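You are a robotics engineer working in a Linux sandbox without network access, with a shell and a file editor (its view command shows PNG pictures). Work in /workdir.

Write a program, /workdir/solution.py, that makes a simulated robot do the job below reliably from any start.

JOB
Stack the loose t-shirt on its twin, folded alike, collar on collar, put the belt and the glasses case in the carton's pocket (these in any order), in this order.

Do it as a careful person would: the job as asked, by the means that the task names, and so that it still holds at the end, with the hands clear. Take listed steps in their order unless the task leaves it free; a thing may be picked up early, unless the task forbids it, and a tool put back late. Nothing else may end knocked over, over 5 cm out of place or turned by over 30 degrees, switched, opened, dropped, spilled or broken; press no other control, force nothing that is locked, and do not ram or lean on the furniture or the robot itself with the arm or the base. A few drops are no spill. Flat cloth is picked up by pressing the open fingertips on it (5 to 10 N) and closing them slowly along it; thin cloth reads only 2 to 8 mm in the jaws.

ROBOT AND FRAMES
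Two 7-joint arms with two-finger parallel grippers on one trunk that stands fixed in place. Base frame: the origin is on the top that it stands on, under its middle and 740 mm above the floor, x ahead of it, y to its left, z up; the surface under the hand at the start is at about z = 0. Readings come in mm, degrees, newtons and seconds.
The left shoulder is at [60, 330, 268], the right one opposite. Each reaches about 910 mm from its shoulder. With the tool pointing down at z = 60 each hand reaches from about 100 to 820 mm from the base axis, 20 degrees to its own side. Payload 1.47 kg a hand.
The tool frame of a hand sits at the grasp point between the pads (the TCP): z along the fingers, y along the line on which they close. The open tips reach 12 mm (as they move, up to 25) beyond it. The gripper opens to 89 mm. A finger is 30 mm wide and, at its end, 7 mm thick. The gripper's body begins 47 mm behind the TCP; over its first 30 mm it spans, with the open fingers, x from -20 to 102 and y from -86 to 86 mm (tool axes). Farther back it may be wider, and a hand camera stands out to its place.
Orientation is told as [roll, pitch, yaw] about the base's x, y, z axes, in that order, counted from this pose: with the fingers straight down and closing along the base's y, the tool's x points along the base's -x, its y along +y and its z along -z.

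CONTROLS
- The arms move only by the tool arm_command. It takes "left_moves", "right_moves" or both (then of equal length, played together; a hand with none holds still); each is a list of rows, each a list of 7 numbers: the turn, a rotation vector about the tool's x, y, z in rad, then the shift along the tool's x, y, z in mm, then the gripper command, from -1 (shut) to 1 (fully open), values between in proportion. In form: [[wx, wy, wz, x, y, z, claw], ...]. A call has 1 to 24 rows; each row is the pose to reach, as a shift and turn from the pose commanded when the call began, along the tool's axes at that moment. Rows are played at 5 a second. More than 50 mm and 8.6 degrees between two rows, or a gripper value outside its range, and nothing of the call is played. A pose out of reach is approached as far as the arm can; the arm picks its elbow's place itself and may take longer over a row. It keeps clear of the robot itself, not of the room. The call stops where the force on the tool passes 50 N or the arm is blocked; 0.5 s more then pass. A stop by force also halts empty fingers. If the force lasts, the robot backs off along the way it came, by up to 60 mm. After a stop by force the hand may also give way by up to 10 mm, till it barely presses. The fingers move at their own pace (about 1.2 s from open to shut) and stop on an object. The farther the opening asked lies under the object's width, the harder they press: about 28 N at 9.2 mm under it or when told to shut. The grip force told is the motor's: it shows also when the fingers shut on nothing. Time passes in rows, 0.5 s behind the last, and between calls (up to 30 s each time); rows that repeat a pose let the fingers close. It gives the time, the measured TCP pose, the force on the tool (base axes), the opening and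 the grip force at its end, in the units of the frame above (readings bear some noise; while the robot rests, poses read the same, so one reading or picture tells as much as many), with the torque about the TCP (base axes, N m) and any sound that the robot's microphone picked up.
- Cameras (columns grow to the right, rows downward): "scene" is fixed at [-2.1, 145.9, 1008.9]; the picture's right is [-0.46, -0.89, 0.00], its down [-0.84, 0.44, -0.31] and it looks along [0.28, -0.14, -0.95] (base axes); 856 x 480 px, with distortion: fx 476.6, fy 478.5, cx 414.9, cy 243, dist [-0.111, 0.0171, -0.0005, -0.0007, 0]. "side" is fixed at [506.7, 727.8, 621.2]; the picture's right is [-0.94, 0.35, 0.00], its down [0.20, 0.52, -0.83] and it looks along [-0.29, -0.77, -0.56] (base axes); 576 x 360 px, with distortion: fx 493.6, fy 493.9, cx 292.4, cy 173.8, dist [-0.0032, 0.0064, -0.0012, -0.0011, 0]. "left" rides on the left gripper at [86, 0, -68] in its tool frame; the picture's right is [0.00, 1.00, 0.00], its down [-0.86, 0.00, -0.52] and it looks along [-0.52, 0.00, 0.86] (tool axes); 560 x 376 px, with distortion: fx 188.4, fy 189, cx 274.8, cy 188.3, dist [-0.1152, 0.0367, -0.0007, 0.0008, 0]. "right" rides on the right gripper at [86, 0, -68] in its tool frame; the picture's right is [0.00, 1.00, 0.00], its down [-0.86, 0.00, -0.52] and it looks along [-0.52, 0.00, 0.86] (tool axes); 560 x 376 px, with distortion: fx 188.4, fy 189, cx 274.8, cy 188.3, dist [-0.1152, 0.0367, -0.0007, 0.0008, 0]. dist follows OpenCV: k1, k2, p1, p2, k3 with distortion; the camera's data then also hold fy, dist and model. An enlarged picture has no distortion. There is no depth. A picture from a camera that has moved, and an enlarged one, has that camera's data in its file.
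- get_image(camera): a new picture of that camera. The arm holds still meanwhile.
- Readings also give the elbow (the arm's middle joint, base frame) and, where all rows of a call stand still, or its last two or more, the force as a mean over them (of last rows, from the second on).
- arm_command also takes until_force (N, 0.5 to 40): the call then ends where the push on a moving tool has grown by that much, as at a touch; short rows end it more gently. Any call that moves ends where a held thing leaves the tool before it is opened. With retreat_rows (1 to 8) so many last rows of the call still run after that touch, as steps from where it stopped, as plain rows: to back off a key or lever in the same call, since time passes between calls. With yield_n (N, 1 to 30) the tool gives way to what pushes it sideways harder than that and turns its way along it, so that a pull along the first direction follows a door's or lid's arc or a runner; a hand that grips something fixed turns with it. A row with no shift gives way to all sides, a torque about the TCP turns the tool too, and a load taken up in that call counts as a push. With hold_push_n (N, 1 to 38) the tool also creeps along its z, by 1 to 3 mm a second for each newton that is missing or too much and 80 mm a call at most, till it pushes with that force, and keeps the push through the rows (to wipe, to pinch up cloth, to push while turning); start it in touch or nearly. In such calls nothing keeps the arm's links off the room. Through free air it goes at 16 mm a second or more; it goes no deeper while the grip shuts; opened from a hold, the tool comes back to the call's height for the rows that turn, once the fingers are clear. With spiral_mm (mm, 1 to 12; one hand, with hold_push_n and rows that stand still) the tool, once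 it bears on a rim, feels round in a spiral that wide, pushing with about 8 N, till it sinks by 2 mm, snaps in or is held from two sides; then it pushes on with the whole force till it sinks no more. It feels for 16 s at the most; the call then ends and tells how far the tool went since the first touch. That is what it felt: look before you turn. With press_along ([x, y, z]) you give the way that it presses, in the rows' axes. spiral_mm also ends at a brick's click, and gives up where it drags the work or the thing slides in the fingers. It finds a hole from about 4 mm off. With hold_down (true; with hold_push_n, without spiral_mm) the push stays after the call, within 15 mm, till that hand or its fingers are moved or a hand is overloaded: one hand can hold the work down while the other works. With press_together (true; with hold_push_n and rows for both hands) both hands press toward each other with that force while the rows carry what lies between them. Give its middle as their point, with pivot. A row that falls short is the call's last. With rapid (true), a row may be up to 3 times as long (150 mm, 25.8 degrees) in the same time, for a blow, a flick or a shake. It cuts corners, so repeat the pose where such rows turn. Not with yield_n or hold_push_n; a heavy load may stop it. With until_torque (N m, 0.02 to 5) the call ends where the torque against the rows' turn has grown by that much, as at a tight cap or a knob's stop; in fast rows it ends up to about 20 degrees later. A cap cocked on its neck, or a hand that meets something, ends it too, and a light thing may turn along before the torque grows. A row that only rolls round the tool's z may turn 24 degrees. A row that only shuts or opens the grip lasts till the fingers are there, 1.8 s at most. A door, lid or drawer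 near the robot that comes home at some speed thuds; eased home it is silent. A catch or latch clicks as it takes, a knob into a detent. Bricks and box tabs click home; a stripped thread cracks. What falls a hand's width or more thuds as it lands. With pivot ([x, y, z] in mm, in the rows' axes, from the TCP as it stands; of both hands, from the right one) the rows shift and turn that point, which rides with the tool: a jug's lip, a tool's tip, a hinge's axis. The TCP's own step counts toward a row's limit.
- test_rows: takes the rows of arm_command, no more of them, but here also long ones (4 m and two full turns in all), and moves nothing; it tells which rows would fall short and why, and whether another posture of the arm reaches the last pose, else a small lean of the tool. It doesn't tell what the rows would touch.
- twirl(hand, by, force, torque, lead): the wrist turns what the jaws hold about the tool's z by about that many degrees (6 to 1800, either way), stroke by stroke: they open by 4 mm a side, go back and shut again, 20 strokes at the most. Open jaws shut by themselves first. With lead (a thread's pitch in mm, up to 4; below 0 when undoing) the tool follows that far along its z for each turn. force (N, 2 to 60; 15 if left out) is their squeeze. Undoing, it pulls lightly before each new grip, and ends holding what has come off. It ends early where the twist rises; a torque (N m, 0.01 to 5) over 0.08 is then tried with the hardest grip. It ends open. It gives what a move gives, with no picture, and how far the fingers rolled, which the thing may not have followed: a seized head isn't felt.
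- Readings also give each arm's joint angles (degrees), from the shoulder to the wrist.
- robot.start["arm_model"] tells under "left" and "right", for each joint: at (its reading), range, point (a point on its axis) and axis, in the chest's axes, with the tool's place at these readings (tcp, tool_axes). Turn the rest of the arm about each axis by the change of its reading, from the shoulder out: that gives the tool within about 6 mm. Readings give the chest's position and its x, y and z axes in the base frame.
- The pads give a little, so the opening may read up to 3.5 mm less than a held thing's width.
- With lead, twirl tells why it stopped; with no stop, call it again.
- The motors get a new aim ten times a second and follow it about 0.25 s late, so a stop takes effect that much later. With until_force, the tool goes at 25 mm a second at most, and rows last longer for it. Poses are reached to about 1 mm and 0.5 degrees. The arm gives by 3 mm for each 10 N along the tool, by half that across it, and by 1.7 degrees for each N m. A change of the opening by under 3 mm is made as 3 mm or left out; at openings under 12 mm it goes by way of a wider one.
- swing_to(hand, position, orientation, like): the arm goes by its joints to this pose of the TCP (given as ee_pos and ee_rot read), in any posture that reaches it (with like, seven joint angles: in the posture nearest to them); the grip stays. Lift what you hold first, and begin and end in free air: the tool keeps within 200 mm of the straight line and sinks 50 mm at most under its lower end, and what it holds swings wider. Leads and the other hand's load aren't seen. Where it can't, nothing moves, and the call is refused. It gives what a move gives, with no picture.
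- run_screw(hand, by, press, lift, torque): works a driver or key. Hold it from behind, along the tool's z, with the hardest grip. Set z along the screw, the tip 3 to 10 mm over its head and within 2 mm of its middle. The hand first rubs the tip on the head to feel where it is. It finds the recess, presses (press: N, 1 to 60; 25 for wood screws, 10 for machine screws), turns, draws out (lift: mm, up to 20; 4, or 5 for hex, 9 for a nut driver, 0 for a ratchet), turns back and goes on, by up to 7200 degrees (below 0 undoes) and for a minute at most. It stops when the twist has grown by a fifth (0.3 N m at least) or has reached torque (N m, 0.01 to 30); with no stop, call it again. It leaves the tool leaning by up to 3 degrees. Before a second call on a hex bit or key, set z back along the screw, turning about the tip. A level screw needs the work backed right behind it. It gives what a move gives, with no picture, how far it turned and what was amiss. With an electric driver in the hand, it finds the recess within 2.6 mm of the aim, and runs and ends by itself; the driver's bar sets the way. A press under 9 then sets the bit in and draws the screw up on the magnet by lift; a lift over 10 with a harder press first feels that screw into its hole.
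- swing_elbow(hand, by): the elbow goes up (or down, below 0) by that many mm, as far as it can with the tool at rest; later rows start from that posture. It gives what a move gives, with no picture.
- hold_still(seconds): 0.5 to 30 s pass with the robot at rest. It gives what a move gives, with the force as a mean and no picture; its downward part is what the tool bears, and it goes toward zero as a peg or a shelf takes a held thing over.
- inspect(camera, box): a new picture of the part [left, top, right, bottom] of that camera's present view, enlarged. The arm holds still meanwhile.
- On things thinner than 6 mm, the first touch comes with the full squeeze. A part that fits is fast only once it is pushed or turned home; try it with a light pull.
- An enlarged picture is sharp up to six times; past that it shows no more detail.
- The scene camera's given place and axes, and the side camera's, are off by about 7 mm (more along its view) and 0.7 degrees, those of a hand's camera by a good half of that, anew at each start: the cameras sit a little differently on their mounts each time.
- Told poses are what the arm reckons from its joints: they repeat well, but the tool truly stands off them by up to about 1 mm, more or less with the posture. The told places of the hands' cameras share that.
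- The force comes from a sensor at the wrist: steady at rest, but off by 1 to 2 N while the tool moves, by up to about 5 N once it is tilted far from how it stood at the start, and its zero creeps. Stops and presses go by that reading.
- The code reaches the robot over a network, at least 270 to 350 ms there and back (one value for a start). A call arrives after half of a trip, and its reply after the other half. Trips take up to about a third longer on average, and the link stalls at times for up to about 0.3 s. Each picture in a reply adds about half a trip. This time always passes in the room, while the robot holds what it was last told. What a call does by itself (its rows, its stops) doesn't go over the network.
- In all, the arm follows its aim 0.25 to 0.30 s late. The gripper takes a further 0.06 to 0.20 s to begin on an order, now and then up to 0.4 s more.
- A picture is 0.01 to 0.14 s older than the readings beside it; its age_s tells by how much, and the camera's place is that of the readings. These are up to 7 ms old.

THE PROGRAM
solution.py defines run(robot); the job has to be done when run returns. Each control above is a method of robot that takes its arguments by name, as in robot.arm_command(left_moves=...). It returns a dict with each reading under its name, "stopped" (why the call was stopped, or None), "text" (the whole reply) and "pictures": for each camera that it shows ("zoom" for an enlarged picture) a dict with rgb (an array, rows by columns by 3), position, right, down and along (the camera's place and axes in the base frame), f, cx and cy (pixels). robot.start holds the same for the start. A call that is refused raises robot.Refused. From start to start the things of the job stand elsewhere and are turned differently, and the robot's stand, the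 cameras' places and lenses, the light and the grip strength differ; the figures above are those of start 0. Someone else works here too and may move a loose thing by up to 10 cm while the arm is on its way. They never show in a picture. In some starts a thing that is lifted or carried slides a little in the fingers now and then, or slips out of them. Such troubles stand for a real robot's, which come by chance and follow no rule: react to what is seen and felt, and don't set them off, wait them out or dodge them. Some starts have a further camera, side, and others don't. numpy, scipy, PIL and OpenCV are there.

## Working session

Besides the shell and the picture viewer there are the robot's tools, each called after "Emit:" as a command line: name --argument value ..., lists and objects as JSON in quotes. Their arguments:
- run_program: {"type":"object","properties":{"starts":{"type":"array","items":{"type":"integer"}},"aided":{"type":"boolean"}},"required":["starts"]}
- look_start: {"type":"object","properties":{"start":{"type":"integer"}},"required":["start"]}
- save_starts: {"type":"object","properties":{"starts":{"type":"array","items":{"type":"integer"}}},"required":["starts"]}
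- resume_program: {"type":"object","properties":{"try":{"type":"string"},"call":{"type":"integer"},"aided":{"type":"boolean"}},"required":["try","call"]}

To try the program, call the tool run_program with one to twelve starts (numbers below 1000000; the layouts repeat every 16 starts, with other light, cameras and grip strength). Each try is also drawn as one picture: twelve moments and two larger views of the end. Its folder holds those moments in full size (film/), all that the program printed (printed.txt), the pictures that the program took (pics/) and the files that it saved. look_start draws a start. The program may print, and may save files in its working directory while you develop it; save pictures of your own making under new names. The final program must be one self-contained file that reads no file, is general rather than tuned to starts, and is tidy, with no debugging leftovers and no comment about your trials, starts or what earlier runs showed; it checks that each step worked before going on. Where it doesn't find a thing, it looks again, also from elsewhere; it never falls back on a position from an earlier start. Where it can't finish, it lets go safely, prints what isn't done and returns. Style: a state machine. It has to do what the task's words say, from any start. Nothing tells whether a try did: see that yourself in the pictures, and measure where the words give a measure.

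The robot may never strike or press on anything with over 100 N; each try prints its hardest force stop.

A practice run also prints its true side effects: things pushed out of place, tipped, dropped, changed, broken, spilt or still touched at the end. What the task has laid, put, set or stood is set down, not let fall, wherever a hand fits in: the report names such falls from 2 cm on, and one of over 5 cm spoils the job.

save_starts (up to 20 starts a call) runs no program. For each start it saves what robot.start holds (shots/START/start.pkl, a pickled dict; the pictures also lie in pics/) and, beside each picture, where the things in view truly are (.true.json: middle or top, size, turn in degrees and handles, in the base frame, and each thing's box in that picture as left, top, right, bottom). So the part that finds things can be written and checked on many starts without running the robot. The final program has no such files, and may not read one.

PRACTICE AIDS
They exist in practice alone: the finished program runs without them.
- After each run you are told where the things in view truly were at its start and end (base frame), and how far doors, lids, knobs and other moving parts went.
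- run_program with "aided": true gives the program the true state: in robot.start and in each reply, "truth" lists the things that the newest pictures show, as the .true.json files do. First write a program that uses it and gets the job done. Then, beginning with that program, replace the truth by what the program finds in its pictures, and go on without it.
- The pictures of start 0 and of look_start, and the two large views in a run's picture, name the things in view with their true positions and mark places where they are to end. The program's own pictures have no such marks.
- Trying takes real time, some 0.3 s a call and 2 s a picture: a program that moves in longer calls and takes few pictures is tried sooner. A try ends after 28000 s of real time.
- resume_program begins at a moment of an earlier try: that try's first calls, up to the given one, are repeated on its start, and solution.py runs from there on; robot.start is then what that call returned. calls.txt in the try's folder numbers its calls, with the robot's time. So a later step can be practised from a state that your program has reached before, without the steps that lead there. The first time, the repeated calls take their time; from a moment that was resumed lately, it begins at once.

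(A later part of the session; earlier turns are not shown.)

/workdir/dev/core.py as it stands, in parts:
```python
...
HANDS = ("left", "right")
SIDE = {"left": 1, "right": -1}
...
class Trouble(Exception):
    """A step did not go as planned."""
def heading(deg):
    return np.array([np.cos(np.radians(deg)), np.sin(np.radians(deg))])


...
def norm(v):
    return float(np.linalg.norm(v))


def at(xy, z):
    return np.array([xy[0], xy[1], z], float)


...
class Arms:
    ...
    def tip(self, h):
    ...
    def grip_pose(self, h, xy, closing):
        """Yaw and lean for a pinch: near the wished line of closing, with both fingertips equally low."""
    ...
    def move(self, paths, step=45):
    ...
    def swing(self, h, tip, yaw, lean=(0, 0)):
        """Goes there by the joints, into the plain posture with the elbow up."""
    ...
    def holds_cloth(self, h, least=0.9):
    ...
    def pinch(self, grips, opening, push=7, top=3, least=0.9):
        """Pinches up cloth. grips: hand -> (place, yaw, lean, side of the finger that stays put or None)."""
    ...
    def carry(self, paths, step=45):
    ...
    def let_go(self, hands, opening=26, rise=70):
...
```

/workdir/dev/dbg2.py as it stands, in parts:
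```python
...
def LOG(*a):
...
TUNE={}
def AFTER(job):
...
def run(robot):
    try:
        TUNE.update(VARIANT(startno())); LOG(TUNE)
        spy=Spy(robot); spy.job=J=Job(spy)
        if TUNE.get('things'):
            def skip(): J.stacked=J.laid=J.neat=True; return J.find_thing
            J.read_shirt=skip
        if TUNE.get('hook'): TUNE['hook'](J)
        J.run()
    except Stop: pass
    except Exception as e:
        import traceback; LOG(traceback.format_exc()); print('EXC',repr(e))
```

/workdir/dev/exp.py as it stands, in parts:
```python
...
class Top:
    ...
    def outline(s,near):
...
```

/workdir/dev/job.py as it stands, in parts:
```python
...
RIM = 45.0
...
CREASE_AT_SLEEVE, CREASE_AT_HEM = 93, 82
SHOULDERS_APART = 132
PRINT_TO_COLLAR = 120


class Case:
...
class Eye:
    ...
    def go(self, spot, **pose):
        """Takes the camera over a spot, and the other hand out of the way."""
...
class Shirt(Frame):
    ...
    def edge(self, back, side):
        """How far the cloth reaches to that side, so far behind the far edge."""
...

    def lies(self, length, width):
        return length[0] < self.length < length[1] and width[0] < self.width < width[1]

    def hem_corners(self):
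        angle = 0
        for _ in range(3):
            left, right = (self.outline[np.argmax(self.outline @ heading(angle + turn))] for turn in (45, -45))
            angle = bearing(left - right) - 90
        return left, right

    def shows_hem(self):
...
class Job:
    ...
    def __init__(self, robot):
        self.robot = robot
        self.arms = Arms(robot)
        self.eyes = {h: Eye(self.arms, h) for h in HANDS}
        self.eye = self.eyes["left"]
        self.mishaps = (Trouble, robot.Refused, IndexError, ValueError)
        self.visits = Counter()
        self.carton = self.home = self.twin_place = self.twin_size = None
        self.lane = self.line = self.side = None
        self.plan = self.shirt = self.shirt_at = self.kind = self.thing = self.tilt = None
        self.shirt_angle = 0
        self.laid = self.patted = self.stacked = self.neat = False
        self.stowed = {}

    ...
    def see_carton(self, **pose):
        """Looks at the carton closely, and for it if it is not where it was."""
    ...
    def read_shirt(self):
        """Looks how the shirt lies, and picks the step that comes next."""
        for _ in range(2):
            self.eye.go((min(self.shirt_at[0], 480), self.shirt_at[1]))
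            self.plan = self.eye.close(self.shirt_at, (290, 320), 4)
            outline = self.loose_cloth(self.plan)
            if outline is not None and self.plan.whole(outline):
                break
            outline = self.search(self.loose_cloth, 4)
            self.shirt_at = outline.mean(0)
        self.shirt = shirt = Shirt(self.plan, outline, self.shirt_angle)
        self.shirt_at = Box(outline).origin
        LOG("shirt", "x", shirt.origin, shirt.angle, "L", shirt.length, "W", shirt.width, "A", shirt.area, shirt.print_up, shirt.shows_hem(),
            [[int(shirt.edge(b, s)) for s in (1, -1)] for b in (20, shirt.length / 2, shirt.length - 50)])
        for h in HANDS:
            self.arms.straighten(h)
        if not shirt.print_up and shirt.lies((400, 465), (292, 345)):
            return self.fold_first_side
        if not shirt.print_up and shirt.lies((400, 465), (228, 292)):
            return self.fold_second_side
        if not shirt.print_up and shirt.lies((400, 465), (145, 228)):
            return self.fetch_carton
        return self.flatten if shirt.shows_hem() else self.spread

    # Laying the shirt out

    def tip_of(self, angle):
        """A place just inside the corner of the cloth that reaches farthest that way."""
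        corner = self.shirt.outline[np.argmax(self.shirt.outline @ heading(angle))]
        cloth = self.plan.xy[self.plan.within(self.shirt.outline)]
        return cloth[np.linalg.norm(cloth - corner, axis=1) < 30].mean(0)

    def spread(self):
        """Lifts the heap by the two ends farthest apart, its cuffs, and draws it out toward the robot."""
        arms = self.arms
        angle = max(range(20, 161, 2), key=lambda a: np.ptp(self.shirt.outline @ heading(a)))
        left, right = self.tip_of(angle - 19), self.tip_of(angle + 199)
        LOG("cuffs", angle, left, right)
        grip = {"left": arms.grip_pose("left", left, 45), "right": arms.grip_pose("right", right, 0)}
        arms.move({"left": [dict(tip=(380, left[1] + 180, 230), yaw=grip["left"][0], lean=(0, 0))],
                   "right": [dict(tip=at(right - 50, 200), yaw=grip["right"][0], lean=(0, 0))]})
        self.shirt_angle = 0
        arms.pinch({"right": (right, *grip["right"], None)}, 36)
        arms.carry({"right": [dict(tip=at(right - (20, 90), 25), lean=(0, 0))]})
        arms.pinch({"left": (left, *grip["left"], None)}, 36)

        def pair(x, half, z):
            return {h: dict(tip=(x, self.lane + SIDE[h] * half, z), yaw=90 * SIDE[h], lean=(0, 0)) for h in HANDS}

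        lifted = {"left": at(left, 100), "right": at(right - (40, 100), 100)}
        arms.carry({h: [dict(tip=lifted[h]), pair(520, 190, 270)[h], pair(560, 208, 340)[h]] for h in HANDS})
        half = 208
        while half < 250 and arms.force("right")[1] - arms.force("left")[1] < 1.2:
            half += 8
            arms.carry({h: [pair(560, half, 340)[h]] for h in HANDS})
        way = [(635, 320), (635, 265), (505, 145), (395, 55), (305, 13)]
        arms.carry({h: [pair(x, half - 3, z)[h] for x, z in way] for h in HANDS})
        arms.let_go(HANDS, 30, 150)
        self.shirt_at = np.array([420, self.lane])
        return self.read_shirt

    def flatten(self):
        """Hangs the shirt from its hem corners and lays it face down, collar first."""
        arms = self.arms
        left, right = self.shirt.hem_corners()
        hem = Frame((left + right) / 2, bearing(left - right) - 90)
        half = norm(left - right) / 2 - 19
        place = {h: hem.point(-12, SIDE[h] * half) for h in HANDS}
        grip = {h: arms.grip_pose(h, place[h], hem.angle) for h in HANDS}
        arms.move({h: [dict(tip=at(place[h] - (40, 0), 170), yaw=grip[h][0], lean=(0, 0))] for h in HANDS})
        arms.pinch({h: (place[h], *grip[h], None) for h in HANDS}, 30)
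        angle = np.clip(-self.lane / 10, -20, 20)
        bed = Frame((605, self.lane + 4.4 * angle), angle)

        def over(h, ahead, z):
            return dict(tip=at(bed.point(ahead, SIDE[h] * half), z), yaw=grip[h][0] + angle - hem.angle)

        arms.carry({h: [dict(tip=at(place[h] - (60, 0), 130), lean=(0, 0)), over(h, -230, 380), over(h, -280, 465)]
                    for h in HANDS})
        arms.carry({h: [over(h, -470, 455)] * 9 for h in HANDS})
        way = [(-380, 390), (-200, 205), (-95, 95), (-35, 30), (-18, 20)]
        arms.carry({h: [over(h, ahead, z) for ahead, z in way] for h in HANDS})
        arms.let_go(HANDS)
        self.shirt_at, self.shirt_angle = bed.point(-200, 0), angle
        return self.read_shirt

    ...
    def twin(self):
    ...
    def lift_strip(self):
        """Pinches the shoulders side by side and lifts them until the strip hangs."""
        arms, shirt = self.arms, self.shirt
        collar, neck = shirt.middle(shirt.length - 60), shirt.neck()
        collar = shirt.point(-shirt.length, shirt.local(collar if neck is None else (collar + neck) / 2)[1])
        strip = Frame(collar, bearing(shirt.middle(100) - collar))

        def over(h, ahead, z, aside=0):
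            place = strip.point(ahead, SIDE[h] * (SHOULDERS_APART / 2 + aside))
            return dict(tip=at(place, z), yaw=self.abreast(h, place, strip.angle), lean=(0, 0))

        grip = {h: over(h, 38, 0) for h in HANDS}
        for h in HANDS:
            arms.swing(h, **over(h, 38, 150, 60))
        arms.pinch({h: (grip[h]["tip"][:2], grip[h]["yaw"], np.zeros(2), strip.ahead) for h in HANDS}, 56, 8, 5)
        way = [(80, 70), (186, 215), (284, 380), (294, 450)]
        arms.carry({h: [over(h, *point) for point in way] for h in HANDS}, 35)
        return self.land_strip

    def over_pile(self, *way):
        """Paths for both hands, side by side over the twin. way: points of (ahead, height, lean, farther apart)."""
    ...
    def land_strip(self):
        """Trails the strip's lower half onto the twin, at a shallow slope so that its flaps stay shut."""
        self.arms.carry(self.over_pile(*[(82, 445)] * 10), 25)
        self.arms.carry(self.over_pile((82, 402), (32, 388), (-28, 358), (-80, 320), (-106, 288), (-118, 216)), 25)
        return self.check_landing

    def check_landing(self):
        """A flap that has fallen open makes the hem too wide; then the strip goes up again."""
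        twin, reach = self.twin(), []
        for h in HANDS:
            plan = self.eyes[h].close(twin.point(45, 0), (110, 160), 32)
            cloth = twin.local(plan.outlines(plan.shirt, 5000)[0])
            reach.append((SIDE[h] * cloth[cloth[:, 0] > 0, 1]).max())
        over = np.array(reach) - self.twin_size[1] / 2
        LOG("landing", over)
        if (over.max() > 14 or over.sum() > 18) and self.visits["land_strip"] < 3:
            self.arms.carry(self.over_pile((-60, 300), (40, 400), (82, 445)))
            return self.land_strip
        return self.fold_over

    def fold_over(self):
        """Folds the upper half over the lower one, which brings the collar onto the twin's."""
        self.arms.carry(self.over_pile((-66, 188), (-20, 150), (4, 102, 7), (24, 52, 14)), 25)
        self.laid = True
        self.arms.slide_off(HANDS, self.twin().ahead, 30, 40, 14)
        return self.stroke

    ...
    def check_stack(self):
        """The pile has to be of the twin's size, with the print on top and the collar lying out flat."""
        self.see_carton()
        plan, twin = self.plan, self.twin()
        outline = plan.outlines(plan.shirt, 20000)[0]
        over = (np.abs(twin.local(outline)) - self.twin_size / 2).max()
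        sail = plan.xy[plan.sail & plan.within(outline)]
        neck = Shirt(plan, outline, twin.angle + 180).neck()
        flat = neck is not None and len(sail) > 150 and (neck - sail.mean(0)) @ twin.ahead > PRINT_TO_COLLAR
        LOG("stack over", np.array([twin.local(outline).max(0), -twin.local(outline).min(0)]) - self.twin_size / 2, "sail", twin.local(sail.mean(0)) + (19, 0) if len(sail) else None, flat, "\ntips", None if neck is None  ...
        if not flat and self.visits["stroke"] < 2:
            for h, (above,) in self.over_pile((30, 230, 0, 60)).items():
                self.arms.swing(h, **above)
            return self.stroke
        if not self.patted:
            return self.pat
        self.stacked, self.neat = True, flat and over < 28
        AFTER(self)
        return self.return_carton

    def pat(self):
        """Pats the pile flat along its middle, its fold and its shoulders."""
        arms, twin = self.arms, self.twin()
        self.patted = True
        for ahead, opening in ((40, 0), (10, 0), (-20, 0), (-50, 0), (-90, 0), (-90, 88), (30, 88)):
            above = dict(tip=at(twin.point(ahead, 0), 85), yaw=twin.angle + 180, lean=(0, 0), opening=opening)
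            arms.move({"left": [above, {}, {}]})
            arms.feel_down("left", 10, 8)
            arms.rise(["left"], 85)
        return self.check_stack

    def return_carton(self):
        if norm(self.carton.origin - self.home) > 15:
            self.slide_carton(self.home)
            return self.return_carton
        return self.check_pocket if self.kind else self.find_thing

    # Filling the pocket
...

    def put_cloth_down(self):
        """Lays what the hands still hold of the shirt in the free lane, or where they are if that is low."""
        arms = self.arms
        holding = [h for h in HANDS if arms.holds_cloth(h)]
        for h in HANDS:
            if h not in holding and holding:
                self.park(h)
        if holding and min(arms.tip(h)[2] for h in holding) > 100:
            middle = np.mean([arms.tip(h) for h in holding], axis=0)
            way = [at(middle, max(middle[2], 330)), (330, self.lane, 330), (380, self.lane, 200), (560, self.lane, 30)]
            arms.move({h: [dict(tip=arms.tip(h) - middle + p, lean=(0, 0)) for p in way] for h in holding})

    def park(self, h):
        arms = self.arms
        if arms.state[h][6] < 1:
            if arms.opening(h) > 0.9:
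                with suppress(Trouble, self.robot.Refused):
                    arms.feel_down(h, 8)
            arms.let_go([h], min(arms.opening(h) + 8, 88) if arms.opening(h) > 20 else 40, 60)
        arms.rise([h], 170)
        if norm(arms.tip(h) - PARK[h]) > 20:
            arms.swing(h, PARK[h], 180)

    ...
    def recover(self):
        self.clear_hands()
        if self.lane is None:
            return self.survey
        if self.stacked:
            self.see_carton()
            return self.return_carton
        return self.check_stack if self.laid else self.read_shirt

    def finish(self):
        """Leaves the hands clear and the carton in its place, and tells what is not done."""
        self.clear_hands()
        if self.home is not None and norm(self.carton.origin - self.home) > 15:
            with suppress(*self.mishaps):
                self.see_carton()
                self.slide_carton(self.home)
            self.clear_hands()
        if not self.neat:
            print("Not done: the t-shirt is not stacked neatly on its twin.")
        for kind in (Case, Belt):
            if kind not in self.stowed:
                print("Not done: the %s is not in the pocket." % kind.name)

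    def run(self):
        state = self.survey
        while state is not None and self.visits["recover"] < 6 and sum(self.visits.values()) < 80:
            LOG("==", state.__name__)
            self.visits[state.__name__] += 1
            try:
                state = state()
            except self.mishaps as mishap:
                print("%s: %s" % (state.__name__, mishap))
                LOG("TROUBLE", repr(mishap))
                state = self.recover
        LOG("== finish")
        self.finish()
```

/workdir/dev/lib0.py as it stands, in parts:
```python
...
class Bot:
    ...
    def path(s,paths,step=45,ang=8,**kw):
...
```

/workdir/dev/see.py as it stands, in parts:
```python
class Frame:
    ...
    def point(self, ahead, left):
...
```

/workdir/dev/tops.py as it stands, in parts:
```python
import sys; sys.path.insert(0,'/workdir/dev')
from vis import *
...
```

```bash
cd /workdir; for d in runs/027_start28[89] runs/027_start29[0-57-9]; do grep '^room' $d/log.txt | cut -c1-50; awk '/== spread/{f=1} /== read_shirt/{f=0} f&&/l\[56[01]|l\[559/' $d/log.txt | sed 's/j\[[^]]*\]//g' | cut -c1-110;  grep '^shirt' $d/log.txt | cut -c8-140; done
```

```text
room 741.0 -446.0 61.0 -192.5 1 -64.0 bias [-3.1, 
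25 arm_c t=63 l[560,16,364] F[0,-1,-1] o3.0  r[560,-400,366] F[0,1,-1] o6.8 
 [631.2, -85.8] -3.6 L 206.6 W 184.2 A 24428.5 False False [[76, 86], [92, 92], [92, 62]]
 [560.0, -211.5] 0.0 L 279.0 W 387.0 A 85185.0 False True [[108, 111], [133, 188], [235, 207]]
 [614.2, -109.9] 19.6 L 431.2 W 321.0 A 134846.0 False True [[160, 156], [158, 161], [175, 157]]
 [615.8, -109.8] 1.4 L 431.0 W 255.0 A 107853.0 False False [[123, 122], [126, 128], [126, 120]]
 [626.2, -76.6] 1.6 L 438.0 W 184.0 A 75535.5 False False [[88, 88], [91, 89], [92, 86]]
room 740.0 -246.0 260.0 7.0 -1 -10.0 bias [-8.2, 1
24 arm_c t=63 l[560,215,368] F[0,-1,0] o3.2  r[560,-201,365] F[0,0,0] o6.5 
 [527.9, 87.1] 0.9 L 210.6 W 181.4 A 25209.5 False False [[76, 83], [90, 89], [87, 68]]
 [568.0, -16.0] 0.0 L 288.0 W 376.0 A 85754.0 False True [[116, 82], [140, 185], [239, 202]]
 [612.0, -6.5] -0.0 L 431.0 W 321.0 A 134677.5 False True [[160, 157], [161, 161], [182, 154]]
 [620.0, 32.0] 0.0 L 437.0 W 244.0 A 102643.5 False False [[121, 115], [121, 122], [141, 118]]
 [620.0, -0.5] 0.0 L 436.0 W 175.0 A 73508.5 False False [[85, 82], [87, 87], [91, 85]]
 [620.0, -0.0] -0.0 L 436.0 W 176.0 A 73480.0 False False [[86, 82], [88, 87], [91, 86]]
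room 741.0 -444.0 72.0 -186.0 1 -55 bias [-2.0, 2.
25 arm_c t=65 l[559,23,366] F[0,-1,0] o2.9  r[560,-394,365] F[0,0,-1] o5.9 
26 arm_c t=66 l[560,30,366] F[1,-1,0] o2.9  r[560,-402,366] F[0,2,0] o5.9 
 [555.1, -143.7] -19.4 L 209.2 W 182.6 A 27548.5 False False [[75, 85], [91, 89], [91, 69]]
 [543.5, -259.7] -8.9 L 278.5 W 362.6 A 85517.0 False True [[153, 142], [160, 159], [215, 189]]
 [611.9, -111.4] 18.4 L 430.6 W 317.2 A 135140.5 False True [[154, 152], [160, 158], [187, 159]]
 [615.0, -108.5] 0.0 L 432.0 W 259.0 A 108589.5 False False [[128, 115], [128, 130], [127, 120]]
 [620.0, -68.4] 1.6 L 434.8 W 185.0 A 76540.0 False False [[89, 84], [92, 92], [97, 87]]
room 689.0 -441.0 70.0 -185.5 1 -55.0 bias [5.5, -
25 arm_c t=62 l[560,23,365] F[0,-1,0] o2.4  r[560,-393,367] F[0,1,0] o8.0 
 [541.5, -145.7] -27.0 L 209.2 W 182.9 A 27685.5 False False [[74, 86], [91, 91], [91, 66]]
 [558.0, -209.5] 0.0 L 285.0 W 383.0 A 82749.0 False True [[107, 78], [133, 190], [234, 191]]
 [611.0, -110.2] 18.4 L 425.1 W 318.4 A 132328.5 False True [[158, 155], [159, 159], [173, 163]]
 [621.0, -105.5] 0.0 L 435.0 W 249.0 A 105743.5 False False [[120, 111], [122, 127], [112, 122]]
 [626.1, -64.9] 2.5 L 437.2 W 181.2 A 75212.0 False False [[82, 81], [90, 91], [88, 93]]
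room 741.0 -442.0 71.0 -185.5 1 -55 bias [-8.6, 0.
25 arm_c t=64 l[559,23,366] F[0,-1,1] o3.0  r[559,-394,367] F[0,0,-1] o8.5 
 [606.8, -131.7] -19.7 L 204.7 W 183.6 A 27928.5 False False [[75, 87], [91, 91], [91, 63]]
 [554.0, -205.5] 0.0 L 278.0 W 393.0 A 83180.5 False True [[104, 90], [133, 189], [223, 177]]
 [614.2, -106.7] 18.5 L 429.8 W 320.3 A 134232.5 False True [[160, 157], [158, 161], [180, 162]]
 [615.9, -103.0] 0.9 L 429.7 W 256.2 A 108892.0 False False [[124, 121], [127, 130], [126, 127]]
 [623.0, -63.1] 1.6 L 434.8 W 175.6 A 72985.0 False False [[83, 82], [88, 88], [89, 84]]
room 742.0 -445.0 62.0 -191.5 1 -63.0 bias [-2.4, 
25 arm_c t=60 l[560,16,365] F[0,-1,-1] o3.1  r[560,-399,365] F[0,1,-1] o8.4 
 [579.4, -138.3] -15.9 L 206.3 W 181.0 A 26911.0 False False [[74, 86], [90, 90], [90, 67]]
 [563.0, -216.0] 0.0 L 288.0 W 382.0 A 84152.5 False True [[112, 70], [138, 184], [228, 190]]
 [612.8, -112.1] 19.1 L 429.8 W 318.3 A 134746.0 False True [[158, 156], [159, 160], [179, 161]]
 [621.3, -109.1] 1.0 L 432.1 W 251.2 A 107315.0 False False [[124, 115], [124, 128], [127, 121]]
 [626.0, -67.2] 3.2 L 434.8 W 178.4 A 73762.0 False False [[82, 82], [89, 88], [100, 81]]
room 742.0 -447.0 59.0 -194.0 1 -66.0 bias [3.8, -
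25 arm_c t=65 l[560,14,366] F[0,-1,-1] o2.0  r[560,-401,366] F[0,1,-1] o6.4 
 [567.5, -166.4] -37.2 L 209.1 W 183.6 A 28663.5 False False [[74, 86], [91, 91], [91, 66]]
 [556.0, -178.0] 0.0 L 277.0 W 408.0 A 86138.5 False True [[108, 187], [128, 199], [195, 223]]
 [607.0, -112.2] 19.4 L 433.9 W 321.3 A 136727.0 False True [[160, 158], [160, 162], [172, 162]]
 [614.0, -117.5] 0.0 L 433.0 W 255.0 A 109322.0 False False [[126, 123], [125, 128], [121, 129]]
 [620.8, -80.1] 1.1 L 436.8 W 178.8 A 74068.0 False False [[88, 77], [89, 89], [89, 86]]
room 740.0 -444.0 65.0 -189.5 1 -60.0 bias [2.6, -
25 arm_c t=62 l[559,18,367] F[0,0,0] o2.7  r[560,-398,367] F[0,1,0] o6.8 
 [595.9, -158.1] -23.3 L 206.2 W 183.7 A 28349.5 False False [[75, 87], [91, 91], [91, 64]]
 [563.0, -213.0] 0.0 L 286.0 W 378.0 A 84682.0 False True [[115, 92], [137, 184], [233, 200]]
 [612.0, -111.3] 18.9 L 428.6 W 315.6 A 134195.0 False True [[156, 155], [158, 158], [187, 162]]
 [614.9, -102.7] 2.5 L 428.0 W 256.2 A 108289.0 False False [[123, 120], [126, 129], [125, 135]]
 [621.4, -66.2] 3.5 L 433.3 W 183.9 A 75222.5 False False [[86, 85], [91, 90], [95, 84]]
room 742.0 -446.0 72.0 -187.0 1 -55 bias [-6.0, -2
25 arm_c t=63 l[560,21,366] F[0,-1,-1] o3.6  r[559,-395,366] F[0,1,0] o6.4 
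 [552.0, -116.0] 0.0 L 210.0 W 182.0 A 27653.0 False False [[76, 83], [90, 89], [89, 68]]
 [562.0, -203.5] 0.0 L 277.0 W 383.0 A 85307.0 False True [[108, 131], [134, 188], [223, 212]]
 [614.2, -116.0] 18.8 L 427.7 W 323.4 A 134393.5 False True [[160, 153], [159, 163], [179, 162]]
 [619.0, -102.0] 0.0 L 433.0 W 256.0 A 107528.0 False False [[124, 119], [123, 131], [118, 120]]
 [624.6, -61.5] 2.6 L 435.5 W 184.3 A 75907.5 False False [[85, 89], [91, 92], [94, 84]]
room 742.0 -439.0 76.0 -181.5 1 -55 bias [1.1, 1.4
25 arm_c t=56 l[559,27,368] F[0,-1,0] o2.8  r[560,-389,366] F[0,1,-1] o5.6 
 [583.0, -99.0] 0.0 L 208.0 W 184.0 A 27853.0 False False [[73, 87], [91, 91], [91, 66]]
 [561.0, -203.5] 0.0 L 283.0 W 385.0 A 84398.0 False True [[101, 90], [131, 191], [238, 203]]
 [613.7, -110.7] 18.0 L 425.9 W 329.1 A 131169.0 False True [[164, 151], [155, 167], [176, 159]]
 [623.5, -99.6] 2.1 L 428.7 W 251.0 A 106997.0 False False [[116, 117], [125, 127], [132, 124]]
 [632.2, -60.7] 2.3 L 437.7 W 172.9 A 71010.0 False False [[77, 81], [86, 85], [93, 75]]
room 743.0 -144.0 372.0 114.0 -1 15 bias [-3.0, -2
24 arm_c t=61 l[560,322,368] F[0,-1,0] o2.4  r[560,-94,366] F[0,1,0] o6.8 
 [514.0, 140.2] -29.7 L 210.6 W 183.2 A 27717.5 False False [[75, 85], [91, 90], [91, 66]]
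 [561.7, 93.1] -3.9 L 273.4 W 362.0 A 88081.5 False True [[134, 177], [143, 179], [217, 207]]
 [612.5, 59.7] -11.3 L 432.4 W 322.0 A 137787.5 False True [[159, 159], [161, 161], [179, 163]]
 [621.0, 60.5] 0.0 L 433.0 W 253.0 A 110057.0 False False [[124, 122], [127, 125], [145, 120]]
 [622.0, 25.5] 0.0 L 434.0 W 181.0 A 73903.5 False False [[81, 85], [89, 90], [84, 87]]
 [622.0, 25.5] -0.0 L 435.0 W 181.0 A 74011.5 False False [[82, 84], [90, 90], [84, 86]]
```

```bash
cd /workdir; cp dev/job.py dev/job_027.py; cp dev/core.py dev/core_027.py; cat > /tmp/s.py <<'E'
import glob,re,numpy as np,ast
R={}
for f in sorted(glob.glob('runs/02[1-47]_*/log.txt')):
    L=open(f).read().split('\n'); last=None
    for l in L:
        if l.startswith('== ') and l[3:] not in('read_shirt',): last=l[3:]
        m=re.match(r'shirt x .* L (\S+) W (\S+) A (\S+) (\w+) (\w+) (\[\[.*\]\])',l)
        if m and '296' not in f:
            e=ast.literal_eval(m[6]); R.setdefault(last,[]).append([float(m[1]),float(m[2]),float(m[3])/1000,sum(e[0]),sum(e[1]),sum(e[2]),max(max(x) for x in e),m[4]=='True',m[5]=='True'])
for k,v in R.items():
    v=np.array(v); print(k,len(v)); print(np.round(np.percentile(v,[0,5,50,95,100],axis=0),1))
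E
python3 /tmp/s.py; cat dev/var.py dev/build.sh; cat dev/mock2.py | head -60
```

```text
find_room 11
[[204.7 181.   24.4 159.  179.  154.   90.    0.    0. ]
 [205.4 181.2  24.8 159.  179.  154.   90.    0.    0. ]
 [209.1 183.2  27.7 160.  182.  157.   91.    0.    0. ]
 [210.6 184.1  28.5 162.  183.  158.5  91.5   0.    0. ]
 [210.6 184.2  28.7 162.  184.  160.   92.    0.    0. ]]
spread 11
[[273.4 362.   82.7 182.  319.  400.  215.    0.    1. ]
 [275.2 362.3  83.  183.5 320.  402.  216.    0.    1. ]
 [279.  383.   85.2 207.  322.  425.  228.    0.    1. ]
 [288.  400.5  87.1 303.  326.  441.5 238.5   0.    1. ]
 [288.  408.   88.1 311.  327.  442.  239.    0.    1. ]]
flatten 11
[[425.1 315.6 131.2 306.  316.  332.  172.    0.    1. ]
 [425.5 316.4 131.7 308.5 317.  333.  172.5   0.    1. ]
 [429.8 321.  134.7 315.  319.  340.  179.    0.    1. ]
 [433.2 326.2 137.3 318.  322.  347.5 187.    0.    1. ]
 [433.9 329.1 137.8 318.  322.  349.  187.    0.    1. ]]
fold_first_side 11
[[428.  244.  102.6 231.  243.  234.  127.    0.    0. ]
 [428.4 246.5 104.2 232.  246.  236.  127.5   0.    0. ]
 [432.1 255.  107.9 243.  253.  250.  130.    0.    0. ]
 [436.  257.6 109.7 247.5 257.5 262.5 143.    0.    0. ]
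 [437.  259.  110.1 249.  258.  265.  145.    0.    0. ]]
fold_second_side 11
[[433.3 172.9  71.  158.  171.  168.   89.    0.    0. ]
 [433.6 174.   72.  160.5 172.5 169.5  89.    0.    0. ]
 [435.5 181.   74.1 166.  179.  178.   93.    0.    0. ]
 [437.8 184.6  76.2 175.  183.5 182.5  98.5   0.    0. ]
 [438.  185.   76.5 176.  184.  184.  100.    0.    0. ]]
fetch_carton 2
[[435.  176.   73.5 166.  175.  170.   90.    0.    0. ]
 [435.  176.2  73.5 166.1 175.2 170.4  90.    0.    0. ]
 [435.5 178.5  73.7 167.  177.5 173.5  90.5   0.    0. ]
 [436.  180.8  74.  167.9 179.8 176.6  91.    0.    0. ]
 [436.  181.   74.  168.  180.  177.   91.    0.    0. ]]
STARTS=[288,289,290,291,292,293,294,295,296,297,298,299]
def VARIANT(n): return {}
cd /workdir; cat dev/core.py dev/see.py dev/job.py dev/dbg2.py dev/var.py > solution.py; python3 -m pyflakes solution.py 2>/dev/null || python3 -c "import solution"
import sys,os,pickle,numpy as np,cv2
from scipy.spatial.transform import Rotation as R
n=int(sys.argv[1]); os.makedirs('/tmp/m/x_start%d'%n,exist_ok=True); os.chdir('/tmp/m/x_start%d'%n); open('log.txt','w')
sys.path.insert(0,'/workdir'); import solution as S
D=np.diag([-1.,1,-1]); off=300 if n%16 in(8,11) else 0
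def rect(c,a,l,w): F=S.Frame(c,a); return [F.point(i*l/2,j*w/2) for i,j in((1,1),(1,-1),(-1,-1),(-1,1))]
class M:
    class Refused(Exception): pass
    def __init__(s):
        s.start=pickle.load(open('/workdir/shots/%d/start.pkl'%(n%16),'rb'))
        s.r={k:v for k,v in s.start.items() if k not in('pictures','truth','arm_model')}; s.r['text']=''; s.r['stopped']=None
        s.shirt=[np.array(p)+(500,-100+off) for p in[(90,-80),(80,50),(-30,110),(-85,70),(-80,-60)]]; s.C=np.array([440.,230+off]); s.case=((200,150+off),20); s.belt=(100,160+off); s.done=set(); s.job=None
    def state(s):
        f=sys._getframe(); N=[]
        while f:
            N.append(f.f_code.co_name)
            if f.f_code.co_name=='run' and 'self' in f.f_locals: s.job=f.f_locals['self']
            f=f.f_back
        return N
    def arm_command(s,**kw):
        N=s.state(); j=s.job
        for h in('left','right'):
            m=kw.get(h+'_moves')
            if not m: continue
            m=np.array(m); assert len(m)<=24
            z=np.vstack([np.zeros(7),m]); assert np.linalg.norm(np.diff(z[:,3:6],axis=0),axis=1).max()<50
            A=R.from_euler('xyz',s.r[h+'_ee_rot'],degrees=True).as_matrix()@D
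            s.r[h+'_ee_pos']=(np.array(s.r[h+'_ee_pos'])+A@m[-1,3:6]-(A[:,2]*kw.get('hold_push_n',0)*0)).tolist()
            s.r[h+'_ee_rot']=R.from_matrix(A@R.from_rotvec(m[-1,:3]).as_matrix()@D).as_euler('xyz',degrees=True).tolist()
            s.r[h+'_opening']=round(max(52 if 'grasp' in N or 'stow' in N else 3,(m[-1,6]+1)*44.4),1); s.r[h+'_contact_force']=[0,-1 if h=='left' else 1,0]
        def sh(c,a,l,r,L=435): F=S.Frame(c,a); s.shirt=[F.point(*p) for p in[(0,l),(0,-r),(-270,-r),(-290,-r-(40 if r>150 else 0)),(-400,-r-(40 if r>150 else 0)),(-L,-50),(-L,50),(-400,l+(40 if l>150 else 0)),(-290,l+(40 if l>150 else 0)),(-270,l)]]
        if 'spread' in N: s.shirt=[np.array(p)+(0,j.lane) for p in[(580,150),(530,-160),(350,-170),(290,-220),(310,230),(360,180)]]
        if 'flatten' in N: a=np.clip(-j.lane/10,-20,20); sh((600,j.lane+4.4*a),a,159,159)
        if 'fold_first_side' in N: sh((635,j.line),0,*[95,159][::j.side])
        if 'fold_second_side' in N: sh((635,j.line),0,92,90)
        if 'fold_in_half' in N: s.shirt=rect((535,j.line),0,200,182); s.sail=(500,j.line)
        if 'land_strip' in N: s.shirt=None
        if 'slide_carton' in N and 'let_go' in N: s.C=np.array(s.r['left_ee_pos'][:2])+(0,160)
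        if 'stow' in N:
            if j.kind.name=='belt': s.belt=s.C+(-68,-119)
            else: s.case=(s.C+(62,-119),0)
        s.r['time_s']+=len(kw.get('right_moves') or kw.get('left_moves'))*.2+.9
        return dict(s.r)
    def test_rows(s,**k): return dict(text='every row is in reach')
    def swing_to(s,hand,position,orientation,like=None):
        s.r[hand+'_ee_pos']=position; s.r[hand+'_ee_rot']=orientation; return dict(s.r)
    def hold_still(s,**k): return dict(s.r)
    def draw(s,f,W,H,h='left'):
        A=R.from_euler('xyz',s.r[h+'_ee_rot'],degrees=True).as_matrix()@D; ax=S.CAMERA_AXES@A.T
        c=dict(position=np.array(s.r[h+'_ee_pos'])+A@S.CAMERA_AT,right=ax[0],down=ax[1],along=ax[2],f=f,cx=W/2,cy=H/2)
        im=np.full((H,W,3),150,np.uint8)
        def poly(P,z,col): cv2.fillPoly(im,[(S.project(c,[S.at(p,z) for p in P])*16).astype(np.int32)],col,shift=4)
        poly(rect(s.C,0,281,324),45,(100,77,56)); poly(rect(s.C+(0,42),0,219,181),20,(140,100,33)); poly(rect((340,-565+off),0,316,190),25,(55,68,62))
        if s.shirt is not None: poly(s.shirt,4,(140,100,33))
        poly(rect(s.C+(-20,42),0,30,30),20,(170,45,30)); s.shirt is not None and hasattr(s,'sail') and poly(rect(s.sail,0,30,30),20,(170,45,30))
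        poly(rect(*s.case,125,50),22,(55,100,106)); poly([np.array(s.belt)+27*S.heading(a) for a in range(0,360,20)],15,(70,54,49))
        return dict(c,rgb=im)
    def inspect(s,camera,box): assert box[2]>box[0] and box[3]>box[1]; return dict(s.r,pictures={'zoom':s.draw(400,1190,800,camera)})
    def get_image(s,camera): return dict(s.r,pictures={camera:s.draw(188,560,376)})
S.Arms.arrived=lambda s,h:True
```

```bash
cd /workdir; cat > /tmp/ed.py <<'E'
s=open('dev/job.py').read()
def rep(a,b,n=1):
    global s
    assert s.count(a)==n,(a,s.count(a)); s=s.replace(a,b)
def between(a,b,new):
    global s
    i=s.index(a); j=s.index(b,i); s=s[:i]+new+s[j:]
between('    def lies(self','    def hem_corners','''    def sides_folded(self):
        """How many sides are folded in; None unless the shirt lies smooth and face down."""
        if self.print_up or not 400 < self.length < 465:
            return None
        hem = self.edge(25, 1) + self.edge(25, -1)
        for count, (widths, areas) in enumerate(SHAPES):
            if widths[0] < hem < widths[1] and areas[0] < self.area < areas[1]:
                return count

''')
rep('''SHOULDERS_APART = 132
''','''SHAPES = [((285, 345), (122e3, 150e3)), ((210, 275), (92e3, 118e3)), ((130, 205), (60e3, 86e3))]
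SHOULDERS_APART = 132
''')
rep('''        self.laid = self.patted = self.stacked = self.neat = False
''','''        self.open_out = self.spread
        self.laid = self.stacked = self.neat = False
''')
between('        if not shirt.print_up and shirt.lies((400, 465), (292','    # Laying the shirt out','''        folded = shirt.sides_folded()
        if folded is not None:
            return (self.fold_first_side, self.fold_second_side, self.fetch_carton)[folded]
        if shirt.shows_hem():
            return self.turn_over if shirt.print_up and shirt.length > 400 else self.flatten
        return self.open_out

''')
between('    def spread(self):','        half = 208','''    def spread(self):
        """Takes the two ends that lie farthest apart: the cuffs of the heap, or the ends of a trailed shirt."""
        angle = max(range(20, 161, 2), key=lambda a: np.ptp(self.shirt.outline @ heading(a)))
        self.stretch(self.tip_of(angle - 19), self.tip_of(angle + 199))
        self.open_out = self.spread_from_cuff
        return self.read_shirt

    def spread_from_cuff(self):
        """Held by a cuff and the opposite hem corner, the shirt trails its other cuff, nearer to that corner."""
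        left, right, cuff = self.tip_of(115), self.tip_of(-115), self.tip_of(0)
        self.stretch(*((cuff, right) if norm(cuff - left) < norm(cuff - right) else (left, cuff)))
        self.open_out = self.draw_out
        return self.read_shirt

    def stretch(self, left, right):
        """Lifts the shirt by two places, pulls it taut between them and draws it out toward the robot."""
        arms = self.arms
        LOG("cuffs", left, right)
        grip = {"left": arms.grip_pose("left", left, 45), "right": arms.grip_pose("right", right, 0)}
        arms.move({"left": [dict(tip=(380, left[1] + 180, 230), yaw=grip["left"][0], lean=(0, 0))],
                   "right": [dict(tip=at(right - 50, 200), yaw=grip["right"][0], lean=(0, 0))]})
        arms.pinch({"right": (right, *grip["right"], None)}, 36)
        self.open_out = self.draw_out
        if norm(left - right) < 270:
            arms.carry({"right": [dict(tip=at(right - (20, 90), 25), lean=(0, 0))]})
        arms.pinch({"left": (left, *grip["left"], None)}, 36)
        self.open_out = self.spread

        def pair(x, half, z):
            return {h: dict(tip=(x, self.lane + SIDE[h] * half, z), yaw=90 * SIDE[h], lean=(0, 0)) for h in HANDS}

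        arms.carry({h: [dict(tip=at(arms.tip(h), 100)), pair(520, 190, 270)[h], pair(560, 208, 340)[h]] for h in HANDS})
''')
rep('''        arms.carry({h: [pair(x, half - 3, z)[h] for x, z in way] for h in HANDS})
        arms.let_go(HANDS, 30, 150)
        self.shirt_at = np.array([420, self.lane])
        return self.read_shirt
''','''        arms.carry({h: [pair(x, min(half - 3, 230), z)[h] for x, z in way] for h in HANDS})
        arms.let_go(HANDS, 30, 150)
        self.shirt_at, self.shirt_angle = np.array([420, self.lane]), 0

    def trail(self, h):
        """Hangs the shirt from one hand and trails it across the free lane, toward that hand's side."""
        low, high = self.lane - 260, min(self.lane + 260, self.carton.outline[:, 1].min())
        middle, half = (low + high) / 2, (high - low) / 2
        start = np.array([520, middle - SIDE[h] * max(half - 160, 0)])
        end = np.array([290, middle + SIDE[h] * (half - 50)])
        way = [at(self.arms.tip(h), 525), *[at(start, 525)] * 6]
        way += [at(start + (end - start) * part, z) for part, z in ((0.33, 390), (0.75, 60), (1, 20))]
        self.arms.carry({h: [dict(tip=tip, yaw=180, lean=(0, 0)) for tip in way]})
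        self.arms.let_go([h], 36, 150)
        self.shirt_at, self.shirt_angle = (start + end) / 2, 0

    def pick_and_trail(self, h, place, top=3):
        arms = self.arms
        yaw, lean = arms.grip_pose(h, place, 90)
        self.park("right" if h == "left" else "left")
        arms.go(h, at(place - (40, 0), 200), yaw=yaw, lean=(0, 0))
        arms.pinch({h: (place, yaw, lean, None)}, 36, top=top)
        self.laid = False
        arms.carry({h: [dict(tip=at(arms.tip(h), 120), lean=(0, 0))]})
        self.trail(h)
        return self.read_shirt

    def draw_out(self):
        """Trails a tangled shirt from one end, so that the part that hung lowest, a corner, lies farthest off."""
        h = "left" if self.tip_of(0)[1] > self.shirt_at[1] else "right"
        self.open_out = self.spread if self.trailed else self.draw_out
        return self.pick_and_trail(h, self.tip_of(45 * SIDE[h]))

    def turn_over(self):
        """With its left hem corner trailed to the right, the shirt is spread out the other way up."""
        self.open_out = self.spread
        return self.pick_and_trail("right", self.tip_of(45))
''')
open('dev/job.py','w').write(s)
E
python3 /tmp/ed.py
```

```text
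(no output)
```

```bash
cd /workdir; cat > /tmp/lib.py <<'E'
class Ed:
    def __init__(s,f): s.f=f; s.s=open(f).read()
    def rep(s,a,b,n=1):
        assert s.s.count(a)==n,(a,s.s.count(a)); s.s=s.s.replace(a,b)
    def between(s,a,b,new):
        i=s.s.index(a); j=s.s.index(b,i); s.s=s.s[:i]+new+s.s[j:]
    def save(s): open(s.f,'w').write(s.s)
E
cp /tmp/lib.py dev/edlib.py; cat > /tmp/ed.py <<'E'
import sys; sys.path.insert(0,'/workdir/dev'); from edlib import Ed
e=Ed('dev/job.py'); rep,between=e.rep,e.between
rep('''        if folded is not None:
            return (self''','''        if folded is not None:
            self.open_out = self.draw_out
            return (self''')
rep('''        self.stretch(*((cuff, right) if norm(cuff - left) < norm(cuff - right) else (left, cuff)))
        self.open_out = self.draw_out
''','''        self.stretch(*((cuff, right) if norm(cuff - left) < norm(cuff - right) else (left, cuff)))
''')
rep('''        self.open_out = self.draw_out
        if norm(left - right) < 270:
''','''        if norm(left - right) < 270 and right[1] > self.lane - 150:
''')
rep('''None)}, 36)
        self.open_out = self.spread
''','''None)}, 36)
        self.open_out = self.draw_out
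''')
between('    def pick_and_trail','    def flatten','''    def pick_and_trail(self, h, place, then, top=3):
        arms = self.arms
        yaw, lean = arms.grip_pose(h, place, 90)
        self.park("right" if h == "left" else "left")
        arms.go(h, at(place - (40, 0), 200), yaw=yaw, lean=(0, 0))
        arms.pinch({h: (place, yaw, lean, None)}, 36, top=top)
        self.open_out, self.laid = then, False
        arms.carry({h: [dict(tip=at(arms.tip(h), 120), lean=(0, 0))]})
        self.trail(h)
        return self.read_shirt

    def draw_out(self):
        """Trails a tangled shirt by its far end, so that it lies stretched from one corner to the opposite one."""
        h = "left" if self.tip_of(0)[1] > self.shirt_at[1] else "right"
        return self.pick_and_trail(h, self.tip_of(45 * SIDE[h]), self.spread)

    def turn_over(self):
        """With its left hem corner trailed to the right, the shirt gets spread out the other way up."""
        return self.pick_and_trail("right", self.tip_of(45), self.spread)

    def take_back(self):
        """Takes a shirt that does not lie neatly off its twin again."""
        return self.pick_and_trail("left", self.twin().point(40, 40), self.draw_out, RIM)

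''')
rep('''for h in HANDS}, 30)
        angle = np.clip''','''for h in HANDS}, 30)
        self.open_out = self.spread
        angle = np.clip''')
rep('''        arms.carry({h: [over(h, *point) for point in way] for h in HANDS}, 35)
''','''        arms.carry({h: [over(h, *point) for point in way] for h in HANDS}, 35)
        self.visits["land_strip"] = self.visits["stroke"] = self.visits["pat"] = 0
''')
rep('[(82, 445)] * 10','[(90, 445)] * 10')
rep('(82, 402), (32, 388), (-28, 358), (-80, 320), (-106, 288), (-118, 216))','(90, 402), (42, 388), (-16, 358), (-67, 320), (-92, 288), (-106, 216))')
rep('(-60, 300), (40, 400), (82, 445)','(-50, 300), (50, 400), (90, 445)')
rep('''        self.arms.carry(self.over_pile((-66, 188), (-20, 150), (4, 102, 7), (24, 52, 14)), 25)
        self.laid = True
''','''        self.laid = True
        self.arms.carry(self.over_pile((-58, 188), (-16, 150), (5, 102, 7), (24, 52, 14)), 25)
''')
between('''        if not flat and self.visits["stroke"]''','    def pat(','''        if over < 45 and not flat and self.visits["stroke"] < 2:
            for h, (above,) in self.over_pile((30, 230, 0, 60)).items():
                self.arms.swing(h, **above)
            return self.stroke
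        if over < 45 and not self.visits["pat"]:
            return self.pat
        self.neat = flat and over < 26
        AFTER(self)
        self.stacked = self.neat or self.visits["take_back"] >= 2
        return self.return_carton

''')
rep('''        self.patted = True
''','')
rep('''        return self.check_pocket if self.kind else self.find_thing
''','''        if not self.stacked:
            return self.take_back if self.laid else self.read_shirt
        return self.check_pocket if self.kind else self.find_thing
''')
between('    def put_cloth_down','    def park','''    def put_cloth_down(self):
        """If the shirt is in the air, one hand lets go and the other trails it back onto the table."""
        arms = self.arms
        for h, other in HANDS, HANDS[::-1]:
            if arms.holds_cloth(h) and arms.tip(h)[2] > 100:
                arms.go(other, opening=40)
                self.park(other)
                self.trail(h)

''')
between('''        if self.stacked:
            self.see_carton()''','    def finish','''        if self.laid and not self.stacked:
            return self.check_stack
        self.see_carton()
        return self.return_carton

''')
between('''        state = self.survey
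''','''            LOG("==", state''','''        state = self.survey
        for _ in range(MOST_STEPS):
            if state is None or self.visits["recover"] > MOST_MISHAPS:
                break
''')
rep('''PRINT_TO_COLLAR = 120
''','''PRINT_TO_COLLAR = 120
MOST_STEPS, MOST_MISHAPS = 100, 7
''')
e.save()
E
python3 /tmp/ed.py; cat > dev/var.py <<'E'
F={304:('flatten',1,3,'left'),306:('flatten',1,3,'right'),312:('flatten',1,3,'left'),305:('flatten',3,2,'right'),
   307:('spread',2,3,'left'),308:('spread',2,2,'right'),315:('spread',2,3,'right'),
   309:('fold_first_side',2,2,'right'),310:('fold_second_side',1,4,'left'),
   311:('land_strip',1,2,'left'),328:('land_strip',2,4,'right'),313:('bad',)}
STARTS=list(F)
def inject(J,state,k,n,hand,limit=330):
    carry=J.arms.carry; S=dict(c=0,t=None)
    def cur():
        fr=sys._getframe(); names=[]
        while fr: names.append(fr.f_code.co_name); fr=fr.f_back
        return names[names.index('run')-1]
    def c(paths,step=45):
        if S['t'] is None and cur()==state:
            S['c']+=1
            if S['c']==k:
                carry({h:p[:n] for h,p in paths.items()},step); J.arms.go(hand,opening=30); S['t']=J.arms.reply['time_s']
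                raise Trouble('injected slip')
        carry(paths,step)
    J.arms.carry=c
    rs=J.read_shirt
    def read_shirt():
        nx=rs()
        if S['t'] is not None and (nx.__name__ in TUNE.get('until',('fold_first_side',)) or J.arms.reply['time_s']>S['t']+limit): LOG('END',nx.__name__); raise Stop
        return nx
    J.read_shirt=read_shirt
    return S
def bad(J):
    S=inject(J,None,0,0,0,260); J.visits['pat']=1
    def pat(): return J.check_stack
    J.pat=pat
    def after(job):
        job.neat=False; S['t']=J.arms.reply['time_s']
    globals()['AFTER']=after
def VARIANT(n):
    f=F.get(n)
    if f is None: return {}
    return dict(hook=bad if f[0]=='bad' else lambda J: inject(J,*f))
E
sed -i 's/TUNE.update(VARIANT(startno())); LOG(TUNE)/TUNE.update(VARIANT(startno())); LOG(globals().get("F",{}).get(startno()))/' dev/dbg2.py
sh dev/build.sh; python3 dev/mock2.py 0 | tail; grep -a '==\|TROUB\|Error' /tmp/m/x_start0/log.txt | tr '\n' ' '; for n in 304 306 312 305 307 315 309 310 311 328; do python3 dev/mock2.py $n | tail -3; grep -a '==\|TROUB\|Error\|END' /tmp/m/x_start$n/log.txt | tr '\n' ' ' | cut -c60-600; echo; done
```

```text
TROUBLE Trouble('found nothing from any lookout')
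TROUBLE Trouble('found nothing from any lookout')
TROUBLE Trouble('found nothing from any lookout')
TROUBLE Trouble('found nothing from any lookout')
TROUBLE Trouble('found nothing from any lookout')
TROUBLE Trouble('found nothing from any lookout')
TROUBLE Trouble('found nothing from any lookout')
== finish
230 swing t=391 l[380,440,325] F[0,-1,0] o88.0 j[66,-21,-37,122,-13,76,-146] 

== survey == calibrate == find_room == read_shirt == spread == read_shirt == flatten == read_shirt == fold_first_side == read_shirt == fold_second_side == read_shirt == fetch_carton == lift_strip == land_strip == check_landing == fold_over == stroke == check_stack == stroke == check_stack == pat == check_stack == return_carton == take_back == read_shirt TROUBLE Trouble('found nothing from any lookout') == recover == return_carton == read_shirt TROUBLE Trouble('found nothing from any lookout') == recover == return_carton == read_shirt TROUBLE Trouble('found nothing from any lookout') == recover == return_carton == read_shirt TROUBLE Trouble('found nothing from any lookout') == recover == return_carton == read_shirt TROUBLE Trouble('found nothing from any lookout') == recover == return_carton == read_shirt TROUBLE Trouble('found nothing from any lookout') == recover == return_carton == read_shirt TROUBLE Trouble('found nothing from any lookout') == recover == return_carton == read_shirt TROUBLE Trouble('found nothing from any lookout') == recover == finish shirt x [597.4, -111.0] 19.8 L 430.9 W 317.8 A 144212.5 False True [[158, 158], [159, 158], [198, 199]]
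END fold_first_side

 == read_shirt == flatten TROUBLE Trouble('injected slip') == recover == return_carton == read_shirt END fold_first_side 

shirt x [597.4, -111.5] 19.8 L 430.9 W 318.0 A 144375.5 False True [[158, 159], [159, 158], [199, 198]]
END fold_first_side

 == read_shirt == flatten TROUBLE Trouble('injected slip') == recover == return_carton == read_shirt END fold_first_side 

shirt x [597.6, 54.3] -9.7 L 430.1 W 317.4 A 143978.5 False True [[158, 158], [158, 158], [199, 198]]
END fold_first_side

 == read_shirt == flatten TROUBLE Trouble('injected slip') == recover == return_carton == read_shirt END fold_first_side 

shirt x [597.4, -111.5] 19.8 L 430.9 W 318.0 A 144375.5 False True [[158, 159], [159, 158], [199, 198]]
END fold_first_side

 == read_shirt == flatten TROUBLE Trouble('injected slip') == recover == return_carton == read_shirt END fold_first_side 

shirt x [597.9, -111.7] 19.6 L 430.8 W 317.5 A 144262.0 False True [[158, 158], [158, 158], [198, 199]]
END fold_first_side

 TROUBLE Trouble('injected slip') == recover == return_carton == read_shirt == flatten == read_shirt END fold_first_side 

shirt x [597.8, 54.6] -9.7 L 430.9 W 317.4 A 143849.0 False True [[158, 158], [158, 158], [198, 198]]
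END fold_first_side

 TROUBLE Trouble('injected slip') == recover == return_carton == read_shirt == flatten == read_shirt END fold_first_side 

== finish
230 swing t=379 l[380,440,325] F[0,-1,0] o88.0 j[76,-38,-57,122,-31,82,-150] 

 == read_shirt == flatten == read_shirt == fold_first_side TROUBLE Trouble('injected slip') == recover == return_carton == read_shirt == fold_second_side == read_shirt == fetch_carton == lift_strip == land_strip == check_landing == fold_over == stroke == check_stack == stroke == check_stack == pat == check_stack == return_carton == take_back == read_shirt TROUBLE Trouble('found nothing from any lookout') == recover == return_carton == read_shirt TROUBLE Trouble('found nothing from any lookout') == recover == return_carton == read_shirt

== finish
225 swing t=379 l[380,440,325] F[0,-1,0] o88.0 j[70,-48,-37,122,-26,99,-141] 

 == read_shirt == flatten == read_shirt == fold_first_side == read_shirt == fold_second_side TROUBLE Trouble('injected slip') == recover == return_carton == read_shirt == fetch_carton == lift_strip == land_strip == check_landing == fold_over == stroke == check_stack == stroke == check_stack == pat == check_stack == return_carton == take_back == read_shirt TROUBLE Trouble('found nothing from any lookout') == recover == return_carton == read_shirt TROUBLE Trouble('found nothing from any lookout') == recover == return_carton == read_shirt

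== finish
176 swing t=284 l[380,440,325] F[0,-1,0] o88.0 j[-80,-24,59,114,21,80,152] 

 == read_shirt == flatten == read_shirt == fold_first_side == read_shirt == fold_second_side == read_shirt == fetch_carton == lift_strip == land_strip TROUBLE Trouble('injected slip') == recover == return_carton == read_shirt TROUBLE Trouble('found nothing from any lookout') == recover == return_carton == read_shirt TROUBLE Trouble('found nothing from any lookout') == recover == return_carton == read_shirt TROUBLE Trouble('found nothing from any lookout') == recover == return_carton == read_shirt TROUBLE Trouble('found nothing from any

== finish
192 swing t=317 l[380,440,325] F[0,-1,0] o88.0 j[-86,-15,-3,123,-1,72,92] 

 == read_shirt == flatten == read_shirt == fold_first_side == read_shirt == fold_second_side == read_shirt == fetch_carton == read_shirt == fetch_carton == lift_strip == land_strip TROUBLE Trouble('injected slip') == recover == return_carton == return_carton == read_shirt TROUBLE Trouble('found nothing from any lookout') == recover == return_carton == read_shirt TROUBLE Trouble('found nothing from any lookout') == recover == return_carton == read_shirt TROUBLE Trouble('found nothing from any lookout') == recover == return_carton == rea
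/workdir/dev/mock2.py:52: RuntimeWarning: invalid value encountered in cast
  def poly(P,z,col): cv2.fillPoly(im,[(S.project(c,[S.at(p,z) for p in P])*16).astype(np.int32)],col,shift=4)
/workdir/dev/mock2.py:52: RuntimeWarning: invalid value encountered in cast
  def poly(P,z,col): cv2.fillPoly(im,[(S.project(c,[S.at(p,z) for p in P])*16).astype(np.int32)],col,shift=4)
/workdir/dev/mock2.py:52: RuntimeWarning: invalid value encountered in cast
  def poly(P,z,col): cv2.fillPoly(im,[(S.project(c,[S.at(p,z) for p in P])*16).astype(np.int32)],col,shift=4)
```

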